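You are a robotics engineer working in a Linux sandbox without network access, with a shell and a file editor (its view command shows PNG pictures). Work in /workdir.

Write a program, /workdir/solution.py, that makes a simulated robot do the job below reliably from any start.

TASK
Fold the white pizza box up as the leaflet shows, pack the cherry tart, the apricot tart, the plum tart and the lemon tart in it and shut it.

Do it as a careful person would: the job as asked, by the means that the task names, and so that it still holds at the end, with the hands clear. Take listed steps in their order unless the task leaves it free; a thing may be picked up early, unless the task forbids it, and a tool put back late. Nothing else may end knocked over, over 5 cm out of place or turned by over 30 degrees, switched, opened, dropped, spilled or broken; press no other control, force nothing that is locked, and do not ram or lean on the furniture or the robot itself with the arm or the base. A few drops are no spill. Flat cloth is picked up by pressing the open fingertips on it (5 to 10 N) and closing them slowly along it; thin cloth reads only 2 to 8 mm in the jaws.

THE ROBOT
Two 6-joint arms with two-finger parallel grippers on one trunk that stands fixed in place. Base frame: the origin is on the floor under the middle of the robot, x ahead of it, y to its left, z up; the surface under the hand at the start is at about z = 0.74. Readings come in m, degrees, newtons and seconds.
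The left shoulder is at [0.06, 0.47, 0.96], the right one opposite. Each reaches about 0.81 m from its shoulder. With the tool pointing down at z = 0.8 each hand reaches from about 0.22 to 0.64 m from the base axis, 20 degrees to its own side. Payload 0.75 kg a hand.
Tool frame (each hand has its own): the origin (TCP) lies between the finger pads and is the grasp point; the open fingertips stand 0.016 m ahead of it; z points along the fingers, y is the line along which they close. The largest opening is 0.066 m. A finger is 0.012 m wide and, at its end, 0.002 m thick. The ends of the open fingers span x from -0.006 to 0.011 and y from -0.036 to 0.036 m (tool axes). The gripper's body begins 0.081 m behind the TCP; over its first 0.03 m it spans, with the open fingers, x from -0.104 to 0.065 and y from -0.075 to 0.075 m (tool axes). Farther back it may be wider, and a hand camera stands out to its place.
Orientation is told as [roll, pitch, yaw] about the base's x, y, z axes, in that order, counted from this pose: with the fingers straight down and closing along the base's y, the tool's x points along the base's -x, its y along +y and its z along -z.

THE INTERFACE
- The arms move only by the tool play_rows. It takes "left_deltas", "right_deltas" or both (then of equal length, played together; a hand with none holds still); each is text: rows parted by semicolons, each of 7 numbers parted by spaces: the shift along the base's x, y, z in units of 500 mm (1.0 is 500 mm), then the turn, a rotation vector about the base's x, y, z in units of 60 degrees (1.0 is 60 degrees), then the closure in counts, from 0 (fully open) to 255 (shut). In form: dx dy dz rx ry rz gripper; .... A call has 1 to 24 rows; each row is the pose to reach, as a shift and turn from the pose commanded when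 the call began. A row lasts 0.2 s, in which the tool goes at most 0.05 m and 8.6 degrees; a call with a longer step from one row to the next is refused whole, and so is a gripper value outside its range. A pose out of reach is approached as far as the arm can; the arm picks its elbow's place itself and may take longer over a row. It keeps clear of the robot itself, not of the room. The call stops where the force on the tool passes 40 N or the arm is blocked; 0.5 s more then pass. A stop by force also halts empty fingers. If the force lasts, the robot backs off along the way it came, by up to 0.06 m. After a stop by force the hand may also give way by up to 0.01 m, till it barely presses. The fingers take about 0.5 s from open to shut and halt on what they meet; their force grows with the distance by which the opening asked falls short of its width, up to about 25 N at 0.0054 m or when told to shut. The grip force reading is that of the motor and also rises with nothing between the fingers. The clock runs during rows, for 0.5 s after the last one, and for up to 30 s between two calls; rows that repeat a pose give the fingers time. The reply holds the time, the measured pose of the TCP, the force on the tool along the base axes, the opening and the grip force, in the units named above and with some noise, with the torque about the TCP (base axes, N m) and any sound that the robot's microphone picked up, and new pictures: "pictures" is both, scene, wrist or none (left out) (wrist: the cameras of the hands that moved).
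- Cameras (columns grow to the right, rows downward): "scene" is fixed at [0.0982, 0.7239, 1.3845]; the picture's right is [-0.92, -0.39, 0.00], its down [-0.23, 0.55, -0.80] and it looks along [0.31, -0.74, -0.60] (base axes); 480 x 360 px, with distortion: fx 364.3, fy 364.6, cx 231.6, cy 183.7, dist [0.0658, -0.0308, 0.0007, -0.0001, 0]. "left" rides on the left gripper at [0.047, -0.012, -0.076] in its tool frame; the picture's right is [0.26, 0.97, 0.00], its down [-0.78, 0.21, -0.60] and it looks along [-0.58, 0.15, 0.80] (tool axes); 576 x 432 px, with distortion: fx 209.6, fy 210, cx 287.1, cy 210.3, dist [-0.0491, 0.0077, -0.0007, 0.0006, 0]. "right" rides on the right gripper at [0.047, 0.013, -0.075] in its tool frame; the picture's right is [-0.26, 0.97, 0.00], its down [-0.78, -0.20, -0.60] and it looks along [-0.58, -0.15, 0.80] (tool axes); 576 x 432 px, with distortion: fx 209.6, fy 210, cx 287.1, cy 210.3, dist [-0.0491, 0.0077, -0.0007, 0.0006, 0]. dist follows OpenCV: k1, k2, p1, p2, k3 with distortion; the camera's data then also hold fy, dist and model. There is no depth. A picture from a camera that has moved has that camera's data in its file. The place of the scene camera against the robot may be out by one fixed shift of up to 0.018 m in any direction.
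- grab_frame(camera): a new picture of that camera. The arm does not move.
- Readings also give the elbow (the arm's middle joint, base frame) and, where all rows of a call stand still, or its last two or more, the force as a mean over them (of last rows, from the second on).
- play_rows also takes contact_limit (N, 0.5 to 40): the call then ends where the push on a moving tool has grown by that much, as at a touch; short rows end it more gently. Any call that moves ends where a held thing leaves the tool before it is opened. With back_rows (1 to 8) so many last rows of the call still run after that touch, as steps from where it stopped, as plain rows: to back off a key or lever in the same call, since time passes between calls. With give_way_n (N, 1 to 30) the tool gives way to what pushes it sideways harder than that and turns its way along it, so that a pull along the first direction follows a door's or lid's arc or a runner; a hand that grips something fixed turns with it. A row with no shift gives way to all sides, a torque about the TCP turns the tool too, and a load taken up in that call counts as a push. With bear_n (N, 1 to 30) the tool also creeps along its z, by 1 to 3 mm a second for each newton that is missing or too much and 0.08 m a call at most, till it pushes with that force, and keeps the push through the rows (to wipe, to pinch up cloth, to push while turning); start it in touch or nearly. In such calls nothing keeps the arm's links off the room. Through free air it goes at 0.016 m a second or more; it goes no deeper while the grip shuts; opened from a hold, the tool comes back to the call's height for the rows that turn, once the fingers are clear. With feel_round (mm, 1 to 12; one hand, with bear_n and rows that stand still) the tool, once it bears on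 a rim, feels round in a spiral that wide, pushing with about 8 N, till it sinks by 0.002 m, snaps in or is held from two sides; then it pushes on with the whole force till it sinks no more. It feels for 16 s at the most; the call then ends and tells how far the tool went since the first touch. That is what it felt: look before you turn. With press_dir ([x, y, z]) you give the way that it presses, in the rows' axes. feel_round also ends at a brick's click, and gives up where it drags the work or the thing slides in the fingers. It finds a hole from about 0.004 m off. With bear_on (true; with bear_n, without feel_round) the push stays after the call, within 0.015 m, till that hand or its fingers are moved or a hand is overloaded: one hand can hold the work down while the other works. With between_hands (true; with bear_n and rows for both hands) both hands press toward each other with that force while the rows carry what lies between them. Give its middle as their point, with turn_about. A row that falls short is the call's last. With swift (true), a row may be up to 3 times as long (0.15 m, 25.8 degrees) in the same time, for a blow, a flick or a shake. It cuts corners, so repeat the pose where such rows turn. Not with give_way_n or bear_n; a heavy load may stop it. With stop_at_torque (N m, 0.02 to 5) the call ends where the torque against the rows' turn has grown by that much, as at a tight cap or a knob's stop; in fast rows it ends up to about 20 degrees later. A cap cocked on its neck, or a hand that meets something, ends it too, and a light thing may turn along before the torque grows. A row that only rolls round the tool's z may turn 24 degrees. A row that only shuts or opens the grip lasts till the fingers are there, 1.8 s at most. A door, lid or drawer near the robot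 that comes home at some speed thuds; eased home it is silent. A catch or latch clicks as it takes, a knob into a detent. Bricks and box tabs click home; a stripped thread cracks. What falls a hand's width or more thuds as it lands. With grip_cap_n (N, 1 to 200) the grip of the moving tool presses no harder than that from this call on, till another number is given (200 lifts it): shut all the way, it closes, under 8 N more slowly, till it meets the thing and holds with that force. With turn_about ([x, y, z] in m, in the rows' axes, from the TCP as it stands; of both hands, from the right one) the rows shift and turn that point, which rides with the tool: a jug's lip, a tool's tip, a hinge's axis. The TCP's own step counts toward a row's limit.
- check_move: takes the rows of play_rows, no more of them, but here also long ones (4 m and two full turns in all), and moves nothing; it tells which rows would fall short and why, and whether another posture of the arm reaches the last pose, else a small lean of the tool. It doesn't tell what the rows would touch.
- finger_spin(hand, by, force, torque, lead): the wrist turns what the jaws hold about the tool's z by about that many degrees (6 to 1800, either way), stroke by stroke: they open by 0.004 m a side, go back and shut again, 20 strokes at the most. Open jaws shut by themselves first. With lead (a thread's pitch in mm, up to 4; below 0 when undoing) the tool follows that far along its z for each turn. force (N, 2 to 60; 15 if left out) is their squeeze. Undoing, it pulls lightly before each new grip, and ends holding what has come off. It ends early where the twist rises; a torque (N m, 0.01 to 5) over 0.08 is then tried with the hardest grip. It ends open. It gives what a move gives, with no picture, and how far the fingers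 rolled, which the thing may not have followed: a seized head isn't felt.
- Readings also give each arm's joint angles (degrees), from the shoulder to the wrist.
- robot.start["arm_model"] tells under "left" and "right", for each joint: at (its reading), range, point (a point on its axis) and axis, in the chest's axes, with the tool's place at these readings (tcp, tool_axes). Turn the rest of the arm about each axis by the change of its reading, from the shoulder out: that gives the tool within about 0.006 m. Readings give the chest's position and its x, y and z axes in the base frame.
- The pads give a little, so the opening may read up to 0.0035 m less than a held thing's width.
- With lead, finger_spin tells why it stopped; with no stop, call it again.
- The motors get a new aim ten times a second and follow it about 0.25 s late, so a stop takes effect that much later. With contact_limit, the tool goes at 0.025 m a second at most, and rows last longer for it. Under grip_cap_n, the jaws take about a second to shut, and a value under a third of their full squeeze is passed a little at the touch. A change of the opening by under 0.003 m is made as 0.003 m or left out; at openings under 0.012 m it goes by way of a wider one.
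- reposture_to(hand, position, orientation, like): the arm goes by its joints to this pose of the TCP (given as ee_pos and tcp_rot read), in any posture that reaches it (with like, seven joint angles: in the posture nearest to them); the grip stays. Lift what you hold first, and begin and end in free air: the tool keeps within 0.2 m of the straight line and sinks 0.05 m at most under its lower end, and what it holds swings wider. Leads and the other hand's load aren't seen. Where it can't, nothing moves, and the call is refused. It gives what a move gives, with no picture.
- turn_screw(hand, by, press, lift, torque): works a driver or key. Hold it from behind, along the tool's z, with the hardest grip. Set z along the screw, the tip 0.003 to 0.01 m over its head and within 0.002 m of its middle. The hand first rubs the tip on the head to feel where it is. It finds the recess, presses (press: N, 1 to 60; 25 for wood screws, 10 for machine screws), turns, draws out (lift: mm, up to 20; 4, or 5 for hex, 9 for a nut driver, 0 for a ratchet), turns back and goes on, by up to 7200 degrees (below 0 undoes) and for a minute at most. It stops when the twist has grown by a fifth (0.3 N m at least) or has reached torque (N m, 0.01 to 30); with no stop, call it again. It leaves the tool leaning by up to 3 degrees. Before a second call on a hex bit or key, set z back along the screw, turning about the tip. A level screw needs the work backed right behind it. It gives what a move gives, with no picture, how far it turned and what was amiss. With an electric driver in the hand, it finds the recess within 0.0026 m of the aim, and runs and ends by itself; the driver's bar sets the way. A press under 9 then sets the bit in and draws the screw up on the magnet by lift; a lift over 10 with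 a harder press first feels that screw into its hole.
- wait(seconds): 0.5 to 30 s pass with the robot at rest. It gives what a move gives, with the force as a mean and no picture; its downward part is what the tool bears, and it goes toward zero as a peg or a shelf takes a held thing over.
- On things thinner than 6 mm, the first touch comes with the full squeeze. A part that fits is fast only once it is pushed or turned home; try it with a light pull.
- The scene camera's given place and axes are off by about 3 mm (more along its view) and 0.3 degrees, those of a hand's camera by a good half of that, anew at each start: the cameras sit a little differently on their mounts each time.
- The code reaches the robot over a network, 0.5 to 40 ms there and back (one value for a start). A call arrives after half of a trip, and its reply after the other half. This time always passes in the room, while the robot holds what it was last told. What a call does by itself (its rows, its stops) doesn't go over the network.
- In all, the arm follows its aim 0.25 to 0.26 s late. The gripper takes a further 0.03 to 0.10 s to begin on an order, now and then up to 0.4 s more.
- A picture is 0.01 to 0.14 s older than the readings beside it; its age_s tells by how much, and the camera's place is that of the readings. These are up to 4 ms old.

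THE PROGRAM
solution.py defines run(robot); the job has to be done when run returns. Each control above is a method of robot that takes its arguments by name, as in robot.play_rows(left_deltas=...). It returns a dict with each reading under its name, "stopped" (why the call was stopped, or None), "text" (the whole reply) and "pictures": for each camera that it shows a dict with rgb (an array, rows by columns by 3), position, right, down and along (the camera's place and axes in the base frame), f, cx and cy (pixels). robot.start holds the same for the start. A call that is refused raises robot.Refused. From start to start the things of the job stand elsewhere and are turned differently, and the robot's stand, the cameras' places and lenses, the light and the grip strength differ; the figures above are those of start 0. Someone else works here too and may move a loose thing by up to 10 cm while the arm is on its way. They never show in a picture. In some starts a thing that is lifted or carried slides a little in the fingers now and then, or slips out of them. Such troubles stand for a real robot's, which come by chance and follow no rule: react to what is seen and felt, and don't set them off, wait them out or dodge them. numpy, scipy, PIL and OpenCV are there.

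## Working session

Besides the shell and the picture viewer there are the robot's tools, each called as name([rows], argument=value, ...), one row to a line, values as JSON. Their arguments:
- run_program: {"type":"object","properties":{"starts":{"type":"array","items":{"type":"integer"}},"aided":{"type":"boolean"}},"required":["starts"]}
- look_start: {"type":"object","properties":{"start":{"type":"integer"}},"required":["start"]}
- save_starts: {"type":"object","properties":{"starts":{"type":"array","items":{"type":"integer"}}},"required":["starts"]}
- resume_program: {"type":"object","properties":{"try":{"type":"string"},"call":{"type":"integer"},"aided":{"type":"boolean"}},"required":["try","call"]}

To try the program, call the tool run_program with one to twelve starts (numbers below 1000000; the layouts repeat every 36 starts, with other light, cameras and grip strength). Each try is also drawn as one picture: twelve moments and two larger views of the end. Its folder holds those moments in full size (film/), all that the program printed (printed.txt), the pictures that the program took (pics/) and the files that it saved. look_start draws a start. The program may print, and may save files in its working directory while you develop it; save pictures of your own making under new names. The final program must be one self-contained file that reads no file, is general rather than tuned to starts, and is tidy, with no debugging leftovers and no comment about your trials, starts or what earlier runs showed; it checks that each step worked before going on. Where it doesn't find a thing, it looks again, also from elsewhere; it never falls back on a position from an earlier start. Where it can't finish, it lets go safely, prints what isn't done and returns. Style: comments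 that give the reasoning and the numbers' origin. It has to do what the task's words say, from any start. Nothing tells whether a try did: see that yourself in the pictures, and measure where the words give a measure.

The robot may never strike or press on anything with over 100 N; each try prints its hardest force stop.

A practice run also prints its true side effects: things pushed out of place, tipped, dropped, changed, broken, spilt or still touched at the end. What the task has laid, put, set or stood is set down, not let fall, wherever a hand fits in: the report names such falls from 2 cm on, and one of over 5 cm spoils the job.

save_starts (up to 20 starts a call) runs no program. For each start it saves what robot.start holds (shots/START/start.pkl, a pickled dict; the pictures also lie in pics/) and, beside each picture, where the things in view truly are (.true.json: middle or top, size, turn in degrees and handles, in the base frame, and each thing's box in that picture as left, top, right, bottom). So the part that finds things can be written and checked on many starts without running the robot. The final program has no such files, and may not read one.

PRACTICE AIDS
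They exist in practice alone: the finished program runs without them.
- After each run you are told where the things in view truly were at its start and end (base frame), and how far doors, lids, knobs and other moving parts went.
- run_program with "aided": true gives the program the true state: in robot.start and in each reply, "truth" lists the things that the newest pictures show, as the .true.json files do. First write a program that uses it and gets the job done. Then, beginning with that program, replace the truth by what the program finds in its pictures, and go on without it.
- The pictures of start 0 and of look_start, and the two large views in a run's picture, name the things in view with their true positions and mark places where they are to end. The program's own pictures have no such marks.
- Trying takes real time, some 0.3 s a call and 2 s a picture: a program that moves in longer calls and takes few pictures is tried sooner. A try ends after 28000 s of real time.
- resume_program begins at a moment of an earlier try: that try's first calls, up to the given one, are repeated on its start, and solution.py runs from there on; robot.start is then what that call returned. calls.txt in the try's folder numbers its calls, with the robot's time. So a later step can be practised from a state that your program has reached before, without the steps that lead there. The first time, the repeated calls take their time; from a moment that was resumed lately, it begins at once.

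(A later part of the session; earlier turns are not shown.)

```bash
            if angle >= rest:
                self.hand.rise(100)
                return
            if angle < 29:
                self.bite(max(angle, 0), 52 if rest > 20 else 38)
            elif angle < 58:
                self.stand_up(angle, 48 if rest > 50 else 8)
            elif angle < 75.5:
                self.overbend(angle)
            else:
                self.press_over(angle)
        raise Failed(f"the {self.name} does not stay up")


def swing_ear(hand, end, s, start, farthest, rest):
    """Swing an ear in with the shut fingers, half way up it, until it rests at this angle."""
    world, name = hand.world, named(end + " ear", s)
    e, r = (-1, 43) if end == "front" else (1, 38)

    def at(angle, r=r):
        hinge = 91.5 + 25 / np.tan(world.angle(named("side", s)) * DEG)
        return hand.pose(s * (hinge - r * sin(angle)), e * (93.2 + r * cos(angle)), 22.5, -25 * e)

    for _ in range(3):
        if world.doubt(name) < 6 and world.angle(name) >= rest:
            return
        first = min(start, world.angle(name) - 32)
        hand.move(at(first, r + 4).raised(55), at(first, r + 4))
        world.expect(name, 60, 25)
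        hand.move(*[at(a) for a in np.linspace(first + 15, farthest, 11)], stride=12)
        hand.arrive(*[at(a) for a in np.linspace(farthest, 50, 6)], at(50).raised(55), at(75, 20).raised(60), stride=20)
        hand.rig.observe(hand.name)
        farthest += 3
    if world.doubt(name) > 6 or world.angle(name) < rest:
        raise Failed(f"the {name} does not stay in")


class Hem(Crease):
    """The front wall with its narrow top and its inner wall, which fold over the front ears.
    The other hand pins the floor meanwhile."""

    def __init__(self, hand):
        super().__init__(hand, "front")

    def crease_top(self):
        """Slide the jaws over the lifted inner wall up to the narrow top, bend that by 110
        degrees, and with the same grip lift the front wall far enough for a finger to go under."""
        hand, at = self.hand, self.outer
        hand.move(at(-120, 70, -20, 30), cap=FULL_GRIP)
        hand.arrive(at(-116, 20, -55, 30), stride=20)
        hand.rig.observe(hand.name)
        hand.guide(at(-114, 6, -55, 30), gain=(0.8, 0.8))
        hand.guide(at(-112, 5, -55, 30), at(-94, 5, -55, 30))
        self.world.expect("front", 12, 10)
        self.world.expect("top", 35, 25)
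        self.world.expect("inner", 9, 6)
        hand.guide(at(-75, 14, -55, 30, push=(1, -1.5)), at(-52, 19, -52, 30, push=(2, -2)))
        hand.guide(at(-45, 17, -50, 16, push=(1, -2)))
        hand.guide(*[at(-44.5, 17, -50, 2, 0, (0, -2))] * 3, gain=(0, 0))
        self.check_grip()
        hand.guide(at(-46.5, 11, -20, 2, 0, (-1, 3)), at(-48.5, 5, 10, 2, 0, (0, 5)), at(-48.5, 4, 35, 2, 0, (0, 7)), gain=(0, 0))
        self.check_grip()

        def lifted(angle, force, ask=0):
            return at(-48.5 * cos(angle), 2.5 + 48.5 * sin(angle), min(angle - 20, 15), 2, ask, (force * sin(angle), -force * cos(angle)))

        hand.guide(at(-48.5, 4, -10, 2, 0, (0, 3)), gain=(0, 0))
        hand.bias = hand.bias / 2
        hand.guide(*[lifted(angle, min(angle / 4, 4)) for angle in range(10, 51, 10)])
        free = lifted(25, 0, 24)
        hand.guide(lifted(35, 0), lifted(25, 0), free, free, gain=(0, 0))
        hand.arrive(at(-60, 100, 5, 2, 24), stride=15)
        self.world.expect("front", 23, 6)

    def clasp(self, wall, hem, r, push, d=36):
        """The pose with the outer fingertip r up the front wall and the inner one d along the
        inner wall; hem is the sum of the top's and the inner wall's angles."""
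        def along(angle):
            return np.array([-cos(angle), sin(angle)])

        top = np.interp(hem, (66, 100, 130, 160, 180), (59, 83, 92, 95, 75))   # its share, as measured
        inner = 48 * along(wall) + 6.8 * along(wall + top) + d * along(wall + hem) - 1.4 * along(wall + hem + 90)
        outer = (inner[1] if r is None else r) * along(wall) - 1.4 * along(wall + 90)
        gap = inner - outer
        return self.outer(outer[0], outer[1] + 1.4, -np.arctan2(gap[1], gap[0]) / DEG, np.linalg.norm(gap), push=push)

    def roll_over(self):
        """Raise the front wall with the lower finger, fold the hem over with the upper one, and
        go down astride it until the inner wall stands on the floor."""
        hand, at, clasp = self.hand, self.outer, self.clasp

        def arc(angle):
            return at(-40 * cos(angle) - 1.4 * sin(angle), 1.4 + 40 * sin(angle) - 1.4 * cos(angle), -62, FULL_WIDTH,
                      push=(4.2 * sin(angle), -4.2 * cos(angle)))

        hand.move(at(-100, 110, -20, FULL_WIDTH), cap=FULL_GRIP)
        hand.arrive(at(-110, 44, -62, FULL_WIDTH), stride=20)
        hand.guide(at(-76, 25, -62, FULL_WIDTH), at(-58, 14, -62, FULL_WIDTH), at(-38, 10, -62, FULL_WIDTH), gain=(0, 0.5))
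        for name, angle, spread in (("front", 55, 20), ("top", 62, 8), ("inner", 50, 28)):
            self.world.expect(name, angle, spread)
        for angles in (range(24, 61, 6), (66, 72), (76, 80)):
            hand.guide(*map(arc, angles), gain=(0.8, 0.5))
        # The hem bears on the ears and so draws the sides upright, but it also pushes the ears
        # inward, where they would prop it. Eased once, it lets them spring back.
        for stretch in ([(80, 40, (4, 0))] * 3 + [(80, 66, (4, 0))], [(82, 75, (2, 3)), (82, 85, (2, 3))],
                        [(84, 92, (0, 5)), (84, 100, (0, 5)), (86, 108, (0, 6))],
                        [(86, 100, (2, 2)), (86, 90, (2, 2)), (86, 80, (4, 0)), (86, 70, (4, 0))],
                        [(86, 85, (2, 3)), (87, 92, (0, 5)), (87, 100, (0, 5)), (87, 108, (0, 5))]):
            hand.guide(*[clasp(wall, hem, 39, push) for wall, hem, push in stretch], gain=(0.6, 0))
        for hem, d in ((125, 36), (140, 37), (152, 38), (164, 40)):
            hand.guide(clasp(89, hem - 6, None, (0, 6), d), clasp(89, hem, None, (0, 6), d), stride=5, gain=(0.5, 0))
        hand.guide(*[clasp(89, 178, None, (0, 4), 41).opened(0)] * 4, gain=(0, 0))

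    def lock(self):
        """With the hem pinched: ease the grip, so that the tabs can drop, and draw them down."""
        hand = self.hand
        if not 6.5 < hand.width < 12:
            raise Failed("the hem is not folded between the fingers")
        for name, angle in (("front", 89.5), ("top", 80), ("inner", 100)):
            self.world.expect(name, angle, 4)
        for s in SIDES:
            self.world.expect(named("side", s), 88.7, 1)
            self.world.expect(named("front ear", s), 89.5, 1)
        pose = hand.here()
        for cap in (13, 7, 5, 4):
            hand.move(*[pose] * 3, cap=cap)
        for down in (2, 4, 6):
            if hand.rig.clicks < 2:
                hand.move(*[pose.raised(-down).pressing(3)] * 3, stride=4)
        pose = hand.here().opened(24)
        hand.move(pose, pose, pose.raised(60), stride=15, cap=FULL_GRIP)

    def press_home(self):
        """Press on the top, with the fingertips across it lest they wedge into a crease. More
        than about 20 N there would tip the box."""
        hand = self.hand
        pose = hand.pose(0, -93, 52.5, opening=30, crosswise=True)
        hand.fly(pose.raised(55))
        hand.arrive(pose.raised(12))
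        hand.rig.observe(hand.name)
        pose = hand.pose(0, -93, 52.5, opening=30, crosswise=True)
        hand.move(pose.raised(3), pose.pressing(6), *[pose.pressing(14)] * 2, stride=4)
        hand.move(pose, pose.raised(50), stride=15)
        self.world.expect("top", 88, 4)
        self.world.expect("inner", 92, 4)
E
cat > src/p6_job.py <<'E'


# ---------------------------------------------------------------------------------------------
# The job.

# Where the box is worked on (with the lid to the left): here both arms reach all round it with
# their elbows well bent.
STATION = np.array([0.40, -0.05])
# What the blank and the hands low down take up there, as (half width, least y, most y) in mm
WORK_SPACE = ((150, -205, 372), (45, -380, 392))
# Places of the tarts in the box, far one first; the fingers go into the gaps between them
LID_END_PLACES, FRONT_END_PLACES = ((35, 36), (-33, 36)), ((33, -30), (-33, -30))
GRASP_HEIGHT = 9        # mm: low on the cup, clear of the table
TART_GRIP = 3           # N: a tart weighs about 0.4 N and would keep a dent from 7 N on


class Job(Rig):
    def __init__(self, robot):
        super().__init__(robot)
        self.packed = {}                # name -> its place in the box

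    @property
    def lid_hand(self):
        return self.hands["left" if self.world.sense > 0 else "right"]

    @property
    def front_hand(self):
        return self.hands["right" if self.world.sense > 0 else "left"]

    # ---- finding things

    def look_down(self, hand, point, z, opening=FULL_WIDTH):
        pose = hand.reaching(point, z, hand.best_lean((point, z)), opening)
        hand.fly(pose)
        hand.arrive(pose)

    def find_blank(self):
        """Find the flat blank anywhere in reach, and learn from it how the arms truly stand."""
        world = self.world
        views = [world.view(name, picture) for name, picture in self.robot.start["pictures"].items()]
        for lookout in ((0.42, 0.2), (0.34, 0.3), (0.5, 0.28), None):
            world.x[PLACE][:2], world.x[YAW] = (0.42, 0), 0
            x, y, yaw = world.search(views, range(-88, 90, 4), 0.35, 0.02)
            # the blank's two ends look much alike from afar; its middle lies 83 mm from the floor's
            if self.locate(views, [(x, y, yaw), (x - 0.165 * np.sin(yaw), y + 0.165 * np.cos(yaw), yaw + np.pi)], 20):
                break
            if lookout is None:
                raise Failed("the blank is not in sight")
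            for hand in self.hands.values():
                self.look_down(hand, np.multiply(lookout, (1, hand.side)), 220)
            views = self.views("scene", *HANDS)

    def calibrate(self):
        """Look at the blank from high and from low, there with the fingertips before the card."""
        spots = self.drag_spots()
        for hand, spot in spots.items():
            self.look_down(hand, self.world.at(*spot), 190)
        self.observe("scene", *HANDS)
        for z in (70, 45):
            self.move({hand: [hand.reaching(self.world.at(*spot), z, hand.best_lean((self.world.at(*spot), z)), FULL_WIDTH)]
                       for hand, spot in spots.items()})
            for view in self.observe(*[hand.name for hand in spots]):
                view.arm.learn()
                if self.world.sight_fingertips(view):
                    del spots[self.hands[view.arm.name]]
            if not spots:
                break

    def find_box_again(self):
        """Look for the box, folded as it is, up to 0.15 m from where it was."""
        world = self.world
        for away in (210, 130):
            z = max(200, world.top() + 70)
            self.look_down(self.front_hand, world.at(-20, -away), z)
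            self.lid_hand.rise(z)
            self.look_down(self.lid_hand, world.at(-20, away + 130), z)
            views = self.views("scene", *HANDS)
            if self.locate(views, [(*world.x[PLACE][:2], world.x[YAW]), world.search(views, range(-32, 33, 4), 0.15, 0.005)], 8):
                return
        raise Failed("the box is not in sight")

    def find_tart(self, name):
        """Where a tart is; if that isn't known, each hand searches its own side of the table."""
        z = max(230, self.world.top() + 50)
        lookouts = [(hand, np.array([x, y * hand.side])) for x, y in ((0.48, 0.42), (0.33, 0.42), (0.58, 0.34), (0.42, 0.25))
                    for hand in self.hands.values()]
        # the red and the purple tart are tried on the left first only to save time
        for hand, point in sorted(lookouts, key=lambda lookout: (lookout[0].side > 0) != (name in ("cherry", "plum"))):
            if name in self.tarts:
                break
            hand.rise(z)
            self.look_down(hand, point, z)
            self.note_tarts(self.views(hand.name, "scene"))
        if name not in self.tarts:
            raise Failed(f"the {name} tart is not in sight")
        return self.tarts[name][0]

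    # ---- handling tarts

    def hand_for(self, point):
        return self.hands["left" if point[1] > self.world.at(0, 40)[1] else "right"]

    def grasp_pose(self, hand, point, lean):
        """Beside the robot's own shelf (x under 0.19) the jaws close along it and lean away from it."""
        pose = hand.reaching(point, GRASP_HEIGHT, lean, FULL_WIDTH)
        if point[0] < 0.28:
            pose = pose._replace(axes=frame([sin(lean), 0, -cos(lean)], np.array([0, 1.0, 0])))
        return pose.shifted(pose.axes[:, 2] * [1, 1, 0] * 8 * MM)

    def pick(self, hand, name, lean):
        """Look at a tart closely, follow it if it has been moved a little, and grip it gently."""
        point = self.find_tart(name)
        hand.rise(self.world.top() + 50)
        hand.fly(self.grasp_pose(hand, point, lean).backed(130))
        for back in (100, 50, 50):
            hand.arrive(self.grasp_pose(hand, point, lean).backed(back), stride=20)
            views = self.views(hand.name)
            del self.tarts[name]
            self.note_tarts(views)
            point, shift = self.find_tart(name), np.linalg.norm(self.find_tart(name) - point)
            if shift > 35 * MM or hand.height > 130:
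                raise Failed(f"the {name} tart has been moved")
            if back == 50 and shift < 6 * MM:
                break
        pose = self.grasp_pose(hand, point, lean)
        hand.move(pose.backed(30), pose, stride=10)
        hand.move(*[pose.opened(0)] * 6, cap=TART_GRIP)
        hand.move(pose.opened(0).raised(30), stride=15)
        self.check_held(hand, name)

    def check_held(self, hand, name):
        if not 38 < hand.width < 60:
            del self.tarts[name]
            raise Failed(f"the {name} tart is not in the fingers")

    def put(self, hand, name, pose, opening):
        """Lower a tart until it just bears on what is under it, and let go."""
        hand.arrive(pose.opened(0).raised(25), stride=15)
        self.check_held(hand, name)
        hand.move(pose.opened(0).pressing(2), stride=6)
        hand.move(*[pose.opened(opening)] * 3, pose.opened(opening).raised(60), stride=10)

    def station(self):
        """Where the box should lie: (x, y, yaw)."""
        yaw = np.round(self.world.x[YAW] / np.pi) * np.pi
        return np.r_[STATION * [1, self.world.sense], yaw]

    def room(self, points):
        """Gap (mm) between tarts at these points and the space that the box and the hands need,
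        on the box's whole way to its station."""
        now, gaps = np.r_[self.world.x[PLACE][:2], self.world.x[YAW]], []
        for t in np.linspace(0, 1, 7):
            *middle, yaw = now + t * (self.station() - now)
            x, y = ((np.atleast_2d(points) - middle) @ turn(UP * yaw)[:2, :2] / MM).T
            gaps += [np.hypot(np.maximum(np.abs(x) - half, 0), np.maximum(np.maximum(least - y, y - most), 0))
                     for half, least, most in WORK_SPACE[:1 + (t == 1)]]
        return np.min(gaps, 0) - TART_RADIUS / MM

    def handy(self, hand, point):
        """Whether a tart there can be taken with the small lean that packing needs."""
        return point[0] > 0.28 and hand.ease(hand.reaching(point, GRASP_HEIGHT, 16)) > 0

    def clear_space(self):
        """Set aside every tart that is in the way or awkward to reach."""
        for name in [name for name in FILLINGS if name not in self.packed]:
            self.find_tart(name)
        for name in [name for name in FILLINGS if name not in self.packed]:
            point = self.find_tart(name)
            hand = self.hand_for(point)
            if self.room(point)[0] > 2 and self.handy(hand, point):
                continue
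            # well within the table and short of the leaflet, which stands behind the blank
            spots = np.mgrid[0.35:0.6:0.01, 0.3:0.52:0.01].reshape(2, -1).T * [1, hand.side]
            others = np.array([middle for other, (middle, _) in self.tarts.items() if other != name] + [(0, 0)])
            tight = np.minimum(self.room(spots) - 20, np.linalg.norm(spots[:, None] - others, axis=2).min(1) / MM - 88)
            cost = np.linalg.norm(spots - point, axis=1) / MM - 20 * np.minimum(tight, 0)
            spot = next(spot for spot in spots[np.argsort(cost)] if self.handy(hand, spot))
            lean = -12 if point[0] < 0.28 else hand.best_lean((point, GRASP_HEIGHT), (spot, GRASP_HEIGHT))
            self.pick(hand, name, lean)
            pose = self.grasp_pose(hand, spot, lean)
            hand.move(pose.opened(0).raised(30), stride=20)
            self.put(hand, name, pose, FULL_WIDTH)
            self.tarts[name] = spot, 5 * MM

    # ---- placing the box

    def drag_spots(self):
        """A flat spot for each hand's fingertips, not too near the robot's shelf."""
        front = -115 if self.world.angle("front") < 3 else -30
        return {hand: (np.clip((0.3 - self.world.at(0, y)[0]) / MM, 0, 50), y)
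                for hand, y in ((self.front_hand, front), (self.lid_hand, 215))}

    def centre(self, slack=6):
        """Slide the box to its station under two fingertips, whose friction beats the table's."""
        world = self.world
        for _ in range(5):
            now = np.r_[world.x[PLACE][:2], world.x[YAW]]
            change = self.station() - now
            if np.linalg.norm(change[:2]) < slack * MM and abs(change[2]) < slack / 3 * DEG:
                return
            self.clear_space()
            starts = {}
            for hand, spot in self.drag_spots().items():
                end = self.station()[:2] + turn(UP * change[2])[:2, :2] @ (world.at(*spot) - world.at(0, 0))[:2]
                starts[hand] = spot, hand.best_lean((world.at(*spot), 3), (end, 3))
                hand.fly(hand.reaching(world.at(*spot), 110, starts[hand][1]))
            self.move({hand: [hand.reaching(world.at(*spot), 60, lean)] for hand, (spot, lean) in starts.items()})
            self.observe(*HANDS)
            poses = {hand: hand.reaching(world.at(*spot), CARD / MM, lean) for hand, (spot, lean) in starts.items()}
            self.move({hand: [pose.raised(12)] for hand, pose in poses.items()}, 20)
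            self.move({hand: [pose.pressing(8)] for hand, pose in poses.items()}, 5)
            middle, change, paths = world.at(0, 0), self.station() - np.r_[world.x[PLACE][:2], world.x[YAW]], {}
            for hand in poses:
                pose = hand.here()
                tips = [middle + t * np.r_[change[:2], 0] + turn(UP * change[2] * t) @ (pose.tip - middle) for t in np.linspace(0, 1, 5)]
                paths[hand] = [Pose(b, pose.axes, 0, 3.6 * unit(b - a) - 8 * UP) for a, b in zip(tips, tips[1:])]
            self.move(paths, 8)
            self.move({hand: [hand.here(), hand.here().raised(100)] for hand in poses}, 20)
            world.place(*self.station(), 12, 3)
            self.observe("scene", *HANDS)
        raise Failed("the box does not slide to its station")

    # ---- folding

    def raise_side(self, s):
        """The far side is taken near its front end, which the arm reaches more easily."""
        Crease(self.front_hand, named("side", s), -60 if s > 0 else -20).set_to(74)

    def fold_ears(self, end, farthest=135, rest=60):
        holder, hand = (self.lid_hand, self.front_hand)[::1 if end == "front" else -1]
        e = -1 if end == "front" else 1
        hand.fly(hand.pose(0, e * 150, 120, -25 * e))
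        holder.hold(0, *((30, -30, 20) if end == "front" else (-22, 25, 14)))
        hand.arrive(hand.pose(-30, e * 120, 90, -25 * e))
        self.observe(*HANDS)
        for s in SIDES:
            swing_ear(hand, end, s, 45, farthest, rest)
        hand.rise(100)

    def fold_front(self):
        world, hem = self.world, Hem(self.front_hand)
        self.lid_hand.hold(0, 30, -30, 20)
        if world.angle("top") < 40:
            if world.angle("front") + world.angle("top") + world.angle("inner") < 11:
                Crease(hem.hand, "inner").set_to(10)
            hem.hand.fly(hem.outer(-110, 110, 0, 30))
            hem.crease_top()
            self.observe(*HANDS)
            if world.doubt("top") > VAGUE or world.angle("top") < 40:
                raise Failed("the top of the front wall is not creased")
        if world.angle("front") < 80:
            hem.hand.fly(hem.outer(-100, 115, -10, 30))
            hem.roll_over()
        else:
            hem.hand.fly(hem.outer(3, 110, 0))
            hem.hand.move(hem.outer(3, 60, 0, 0, 30), hem.outer(3, 9, 0, 0, 30), *[hem.outer(3, 9, 0)] * 4, stride=10, cap=FULL_GRIP)
        hem.lock()
        hem.press_home()
        if self.clicks < 1:
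            raise Failed("the tabs have not clicked into their slots")
        self.lid_hand.unhold()

    def crease_wing(self, s):
        """A wing slides in past the side only if it stands at 87 degrees or more."""
        Crease(self.lid_hand, named("wing", s), 250).set_to(86.5)

    def crease_flap(self):
        """Only half creased, the flap springs against the inner wall, and that keeps the lid shut."""
        Crease(self.lid_hand, "flap").set_to(42)

    def behind_lid(self, angle):
        """The shut fingers on the outside of the lid, which turns with the back wall at this angle."""
        return self.lid_hand.pose(0, 96.6 + 205 * cos(angle) + 3 * sin(angle), 1.4 + 205 * sin(angle),
                                  -np.interp(angle, (60, 90), (55, 35)))

    def on_lid(self, gape, r, hand=None, lean=-35):
        """The shut fingers r out on the lid, which gapes by this angle from the upright back wall."""
        return (hand or self.lid_hand).pose(0, 97.5 - r * cos(gape) + 3 * sin(gape), 49.4 + r * sin(gape) + 2.6 * cos(gape), lean)

    def lid_slope(self):
        return self.world.angle("back") + 0.8 * self.world.angle("lid")

    def get_behind_lid(self):
        hand, pose = self.lid_hand, self.behind_lid(self.lid_slope() - 10)
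        hand.rise(self.world.top() + 50)
        hand.fly(pose.backed(110).raised(max(self.world.top() - 70, 60)))
        hand.move(pose.backed(110), cap=FULL_GRIP)
        hand.arrive(pose)

    def raise_lid(self):
        """Lift the lid by a wing until a finger fits behind it, then push the back wall upright."""
        world, hand = self.world, self.lid_hand
        self.front_hand.hold(0, -22, 25, 14)

        def on_wing(angle, opening=0):
            return hand.pose(-87.6, 96.6 + 172 * cos(angle) - 20 * sin(angle), 1.4 + 172 * sin(angle) + 20 * cos(angle),
                             0.3 * angle - 10, opening, crosswise=True)

        if world.angle("back") < 13:
            hand.fly(on_wing(0, 24).raised(90))
            hand.arrive(on_wing(self.lid_slope(), 24).raised(40))
            self.observe(hand.name)
            start = max(self.lid_slope(), 0)
            hand.move(on_wing(start, 24), *[on_wing(start)] * 4, stride=20, cap=12)
            if not 1.2 < hand.width < 5:
                raise Failed("the wing is not between the fingers")
            world.expect("back", 18, 13)
            world.expect("lid", 4, 3)
            hand.move(*map(on_wing, np.linspace(start, 70, 15)[1:]), stride=20)
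            hand.move(*map(on_wing, range(65, 19, -5)), *[on_wing(20, 24)] * 2, on_wing(20, 24).backed(80), stride=20)
            self.observe(*HANDS)
            if world.doubt("back") > VAGUE or world.angle("back") < 13:
                raise Failed("the lid does not stay lifted")
        self.get_behind_lid()
        world.expect("back", 35, 13)
        hand.move(*map(self.behind_lid, np.linspace(self.lid_slope() - 15, 90, 15)), *[self.on_lid(gape, 150) for gape in (85, 80, 75, 70)], stride=20)
        hand.move(*map(self.behind_lid, (90, 75, 60, 45, 30)), self.behind_lid(27).backed(90), stride=20)
        self.front_hand.unhold()
        self.observe("scene", self.front_hand.name)
        if world.doubt("back") > VAGUE or world.angle("back") < 25:
            raise Failed("the back wall does not stay up")
        hand.park()

    # ---- packing and shutting

    def pack(self, name):
        world = self.world
        self.clear_space()
        hand = self.hand_for(self.find_tart(name))
        other = self.front_hand if hand is self.lid_hand else self.lid_hand
        if abs(other.here().tip[1]) < 0.3:
            other.park()
        places = LID_END_PLACES + FRONT_END_PLACES if hand is self.lid_hand else FRONT_END_PLACES + LID_END_PLACES
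        place = next(place for place in places if place not in self.packed.values())
        lean = min(hand.best_lean((self.find_tart(name), GRASP_HEIGHT), (world.at(*place), GRASP_HEIGHT)), 20)
        self.pick(hand, name, lean)

        def goal():
            return self.grasp_pose(hand, world.at(*place), lean).raised(CARD / MM).opened(0)

        # as low as can be: the one hand has to pass over the raised lid, the other over the front wall
        if hand is self.lid_hand:
            high = world.top() + 30
            way = [hand.here().raised(high - 30), goal().raised(high).shifted(world.towards(0, 0.12))]
        else:
            way = [hand.here().raised(38)]
        hand.arrive(*way, goal().raised(65), stride=25)
        self.check_held(hand, name)
        self.observe(hand.name, "scene")
        self.put(hand, name, goal(), 60)
        seen = find_tarts(self.views(hand.name)[0], TABLE + CARD).get(name)
        if seen is None or np.abs(world.local(np.r_[seen[0], TABLE])[:2]).max() > 62:
            raise Failed(f"the {name} tart is not seen in the box")
        self.packed[name] = place
        hand.move(*[pose.opened(60) for pose in way[::-1]])

    def shut(self):
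        """One hand lowers the lid while the other bends the flap in, past the inner wall."""
        world, hand, front = self.world, self.lid_hand, self.front_hand
        front.fly(front.pose(0, -190, 120, 24))
        front.move(front.pose(0, -190, 120, 24), cap=FULL_GRIP)
        self.observe("scene", front.name)
        self.get_behind_lid()
        hand.move(*map(self.behind_lid, np.linspace(self.lid_slope(), 90, 11)), stride=20)
        for name, angle, spread in (("back", 90, 2), ("lid", 59, 5)):
            world.expect(name, angle, spread)
        hand.arrive(*[self.on_lid(gape, np.interp(gape, (45, 65), (110, 150))) for gape in range(85, 29, -5)], stride=12)
        self.observe("scene", front.name)
        front.arrive(front.pose(0, -150, 118, 24), front.pose(0, -125, 92, 24), stride=20)
        hand.move(self.on_lid(22, 60).pressing(2), stride=8)
        # Leaning by 24 degrees, the flank of the fingers is upright and bears on the flap's edge.
        # Each line: place of that flank, its push, the lid's gape and the press on the lid.
        for y, z, push, gape, press in ((-116, 91, 0, 22, 3), (-108, 88, 1, 22, 3), (-96, 70, 3, 22, 3), (-86, 66, 4, 22, 3),
                                        (-79, 63, 4, 22, 4), (-79, 57, 4, 15, 5), (-84, 55, 4, 9, 6), (-88, 56, 2, 3, 7)):
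            aims = {front: front.pose(0, y - 2, z, 24)._replace(push=world.towards(0, push)), hand: self.on_lid(gape, 60).pressing(press)}
            self.move({h: [aim.shifted(h.bias)] for h, aim in aims.items()}, 5)
            for h, aim in aims.items():
                h.bias = h.bias + 0.6 * (aim.tip - h.here().tip)
        for name, angle in (("back", 87.5), ("lid", 93), ("flap", 86)):
            world.expect(name, angle, 4)
        front.move(front.pose(0, -104, 62, 24), front.pose(0, -104, 100, 24), stride=10)
        hand.move(hand.here(), hand.pose(0, 60, 90, -35), hand.pose(0, 160, 130, -35), stride=15)
        front.arrive(self.on_lid(12, 168, front, 24), stride=15)
        front.move(self.on_lid(2, 168, front, 24), self.on_lid(-1.5, 168, front, 24).pressing(3), stride=4)
        front.arrive(self.on_lid(3, 168, front, 24), front.pose(-30, -170, 120, 24), stride=15)
        world.expect("lid", 80, 15)
        self.observe("scene", *HANDS)
        if world.doubt("lid") > VAGUE or world.angle("back") + world.angle("lid") < 177:
            raise Failed("the lid does not stay shut")

    # ---- the whole

    def steps(self):
        """(what is to be done, how, the hand that must be out of the way)"""
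        yield "finding the blank", self.find_blank
        yield "learning how the arms stand", self.calibrate
        yield "placing the blank", self.centre
        for s in (1, -1):
            yield "raising the sides", self.with_room(self.lid_hand, self.raise_side, s)
        yield "folding the back ears in", self.with_room(None, self.fold_ears, "back")
        yield "folding the front ears in", self.with_room(None, self.fold_ears, "front")
        yield "folding and locking the front wall", self.fold_front
        for s in (1, -1):
            yield "folding the lid's wings", self.with_room(self.front_hand, self.crease_wing, s)
        yield "folding the lid's flap", self.with_room(self.front_hand, self.crease_flap)
        # the back wall would jam under ears that rest much short of square
        yield "setting the back ears square", self.with_room(None, self.fold_ears, "back", 154, 86)
        yield "raising the back wall and the lid", self.raise_lid
        for name in FILLINGS:
            yield f"packing the {name} tart", lambda name=name: self.pack(name)
        yield "shutting the lid", self.shut

    def with_room(self, idle, step, *arguments):
        """The step, begun with the box at its station, the tarts clear and the idle hand parked."""
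        def prepared():
            for hand in self.hands.values():
                if hand.arm.push.any():
                    hand.unhold()
            self.clear_space()
            self.centre(20)
            if idle and abs(idle.here().tip[1]) < 0.38:
                idle.park()
            step(*arguments)
        return prepared

    def let_go(self):
        for hand in sorted(self.hands.values(), key=lambda hand: hand.arm.push[2], reverse=True):
            for _ in range(3):
                try:
                    hand.withdraw()
                    break
                except Failed as trouble:
                    print(f"While letting go: {trouble}.")

    def attempt(self, what, step, tries=5):
        for k in range(tries):
            try:
                if k and step != self.find_blank:
                    self.find_box_again()
                step()
                return True
            except Failed as trouble:
                print(f"While {what}: {trouble}.")
                self.let_go()
        return False

    def finish(self):
        self.let_go()
        for hand in self.hands.values():
            hand.park()


def run(robot):
    job = Job(robot)
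    steps = job.steps()
    for what, step in steps:
        if not job.attempt(what, step):
            print("Not done:", ", ".join(dict.fromkeys([what] + [what for what, _ in steps])) + ".")
            break
    else:
        print("The box is folded, packed and shut.")
    try:
        job.finish()
    except Failed as trouble:
        print(f"While clearing the hands: {trouble}.")
E
cat > src/z_dbg.py <<'E'


# ======== development only ========
import sys, pickle, time, traceback, os, glob, json, copy
np.set_printoptions(precision=1, suppress=True, linewidth=220)
CFG = json.load(open('/workdir/cfg.json'))
TRUE = {'front': 'front wall', 'top': 'wall top', 'inner': 'inner wall', 'back': 'back wall', 'lid': 'lid', 'flap': 'lid flap'}
def true_name(n, sense):
    if n in TRUE: return 'white pizza box ' + TRUE[n]
    lr = 'right' if (n[-1] == '+') == (sense > 0) else 'left'
    return 'white pizza box %s %s' % (lr, n[:-1].replace('wing', 'lid wing'))
def short(n): return n.replace('front ear', 'fe').replace('back ear', 'be')
class Proxy:
    def __init__(s, robot):
        s._r = robot; s.start = robot.start; s.Refused = robot.Refused; s.log = []; s.truth = {}; s.job = None; s.base = 0; s.pics = 0
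        s.time = robot.start.get('time', 0); s.last = robot.start; s.seen(robot.start)
    def seen(s, rep):
        s.fresh = set()
        for t in rep.get('truth') or []:
            s.truth[t['name']] = t; s.fresh.add(t['name'])
    def n(s): return s.base + len(s.log)
    def __getattr__(s, name):
        def call(**kw):
            where = [f.name for f in traceback.extract_stack()[:-1] if f.name not in ('move', 'call', 'arrive', 'guide', 'views', '<listcomp>', 'prepared', 'attempt', 'run', '<lambda>', 'dbg_observe')][-2:]
            try: rep = getattr(s._r, name)(**kw)
            except Exception as e:
                s.log.append({'name': name, 'args': kw, 'rep': {}, 'refused': str(e), 'tag': where[-1]}); print('REFUSED', name, str(e)[:300]); raise
            s.log.append({'name': name, 'args': kw, 'rep': rep, 'tag': '/'.join(where)})
            W = s.job.world
            s.log[-1]['state'] = dict(x=W.x.copy(), P=W.P.astype(np.float32) if rep.get('pictures') else None, level={h: s.job.hands[h].level for h in HANDS}, goal={h: a.goal.copy() for h, a in W.arms.items()})
            if rep.get('pictures'): s.seen(rep); s.pics += 1
            if 'left_ee_pos' in rep: s.last = rep
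            if rep.get('stopped'): print(s.n(), 'STOPPED', where, rep['stopped'][:110])
            for line in rep.get('text', '').split('\n'):
                if 'heard' in line.lower() or 'reach' in line: print(s.n(), 'TEXT', where, line[:200])
            return rep
        return call
def true_angles(P):
    return {n: P.truth[true_name(n, P.job.world.sense)]['now'] for n in NAMES[1:] if true_name(n, P.job.world.sense) in P.truth}
def state_text(P, before):
    W = P.job.world; b = P.truth.get('white pizza box'); A = true_angles(P); txt = 'box %.0f %.0f %.1f' % (*W.x[PLACE][:2] / MM, W.x[YAW] / DEG)
    if b: txt += ' err %.1f %.1f %.1f' % (*(W.x[PLACE][:2] - b['centre'][:2]) / MM, (W.x[YAW] / DEG - b['yaw'] + 180) % 360 - 180)
    for k, n in enumerate(NAMES[1:], 1):
        if before[k] > 3.5 or n in A and abs(A[n] - W.angle(n)) > 4:
            txt += ' %s=%.1f~%.0f' % (short(n), W.angle(n), W.doubt(n)) + ('(%s%.1f)' % ('' if true_name(n, W.sense) in P.fresh else '?', A[n]) if n in A else '')
    return txt
_fit = World.fit
def dbg_fit(self, views):
    before = np.sqrt(np.diag(self.P)[FOLDS]) / DEG; q = _fit(self, views); P = PROXY
    print(P.n(), ' ', P.log[-1]['tag'] if P.log else '', ''.join(v.arm.name[0] if v.arm else 's' for v in views), 'q%.2f' % q, state_text(P, before))
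    return q
World.fit = dbg_fit
_sight = World.sight_fingertips
def dbg_sight(self, view):
    e = view.arm.errors[EYE_SHIFT].copy(); ok = _sight(self, view); print('   tips', view.arm.name, ok, e / MM, '->', view.arm.errors[EYE_SHIFT] / MM); return ok
World.sight_fingertips = dbg_sight
def run(robot):
    global PROXY
    sys.stdout = open('out.txt', 'w', buffering=1); t0 = time.time()
    P = PROXY = Proxy(robot); checks = {}; first = 0
    if 'arm_model' not in robot.start or robot.start.get('time', 0) > 0:
        run_dir, first = CFG['resume']
        c = pickle.load(open(glob.glob('/workdir/runs/%s*/checks.pkl' % run_dir)[0], 'rb'))[first]
        P.start = c['start']; job = Job(P); P.base = c['call']; P.truth = {**c['truth'], **P.truth}
        job.world.x[:], job.world.P = c['x'], c['P']
        for k in ('tarts', 'clicks', 'packed'): setattr(job, k, c[k])
        for h, hand in job.hands.items():
            hand.level, hand.bias = c['hands'][h]
            for k, v in c['arms'][h].items(): setattr(hand.arm, k, v)
        start = c['start']
    else:
        job = Job(P); start = {k: v for k, v in robot.start.items() if k != 'pictures'}
    P.job = job
    try:
        for k, (what, step) in enumerate(job.steps()):
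            if k < first: continue
            checks[k] = copy.deepcopy(dict(call=P.n(), start=start, x=job.world.x, P=job.world.P, tarts=job.tarts, clicks=job.clicks, packed=job.packed, truth=P.truth,
                hands={h: (v.level, v.bias) for h, v in job.hands.items()}, arms={h: {f: getattr(a, f) for f in ('goal', 'sent', 'way', 'trim', 'opening', 'push', 'q', 'reading', 'width')} for h, a in job.world.arms.items()}))
            print('== STEP', k, what, 'call', P.n(), 't%.0f' % P.last.get('time', 0), 'real %.0f' % (time.time() - t0), 'level %.1f %.1f' % tuple(h.level for h in job.hands.values()))
            if k >= CFG['until']: break
            if not job.attempt(what, step, CFG['tries']): print('GAVE UP'); break
        else:
            print('DONE', P.n(), 'pics', P.pics, 'real %.0f' % (time.time() - t0), {short(n): round(a) for n, a in true_angles(P).items()}); job.finish()
    except Exception: print(traceback.format_exc())
    finally:
        pickle.dump({'start': robot.start, 'log': P.log, 'base': P.base}, open('log.pkl', 'wb')); pickle.dump(checks, open('checks.pkl', 'wb'))
E
cat > mk.sh <<'E'
#!/bin/bash
# mk.sh until tries [run step]  : development build;  mk.sh final : the program alone
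cd /workdir
if [ "$1" = final ]; then cat src/p?_*.py > solution.py; else
echo "{\"until\": ${1:-99}, \"tries\": ${2:-3}, \"resume\": [\"${3:-}\", ${4:-0}]}" > cfg.json
cat src/p?_*.py src/z_dbg.py > solution.py; fi
python3 -m py_compile solution.py && python3 -m pyflakes solution.py 2>/dev/null | grep -v imported; true
E
cat > o.sh <<'E'
#!/bin/bash
# o.sh [n newest runs] [regex of lines to hide]
cd /workdir; for d in $(ls -d runs/*|tail -${1:-1}); do echo "#### $d"; grep -Ev "${2:-zzzz}" $d/out.txt | grep -v '^ *[~^]*$' | cut -c1-230; done
E
./mk.sh 99 2; wc -l solution.py; cd src; git add -A . >/dev/null; git commit -qm "integrated draft" ; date
```

```text
1889 solution.py
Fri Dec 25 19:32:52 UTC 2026bash: git: command not found
bash: git: command not found
```

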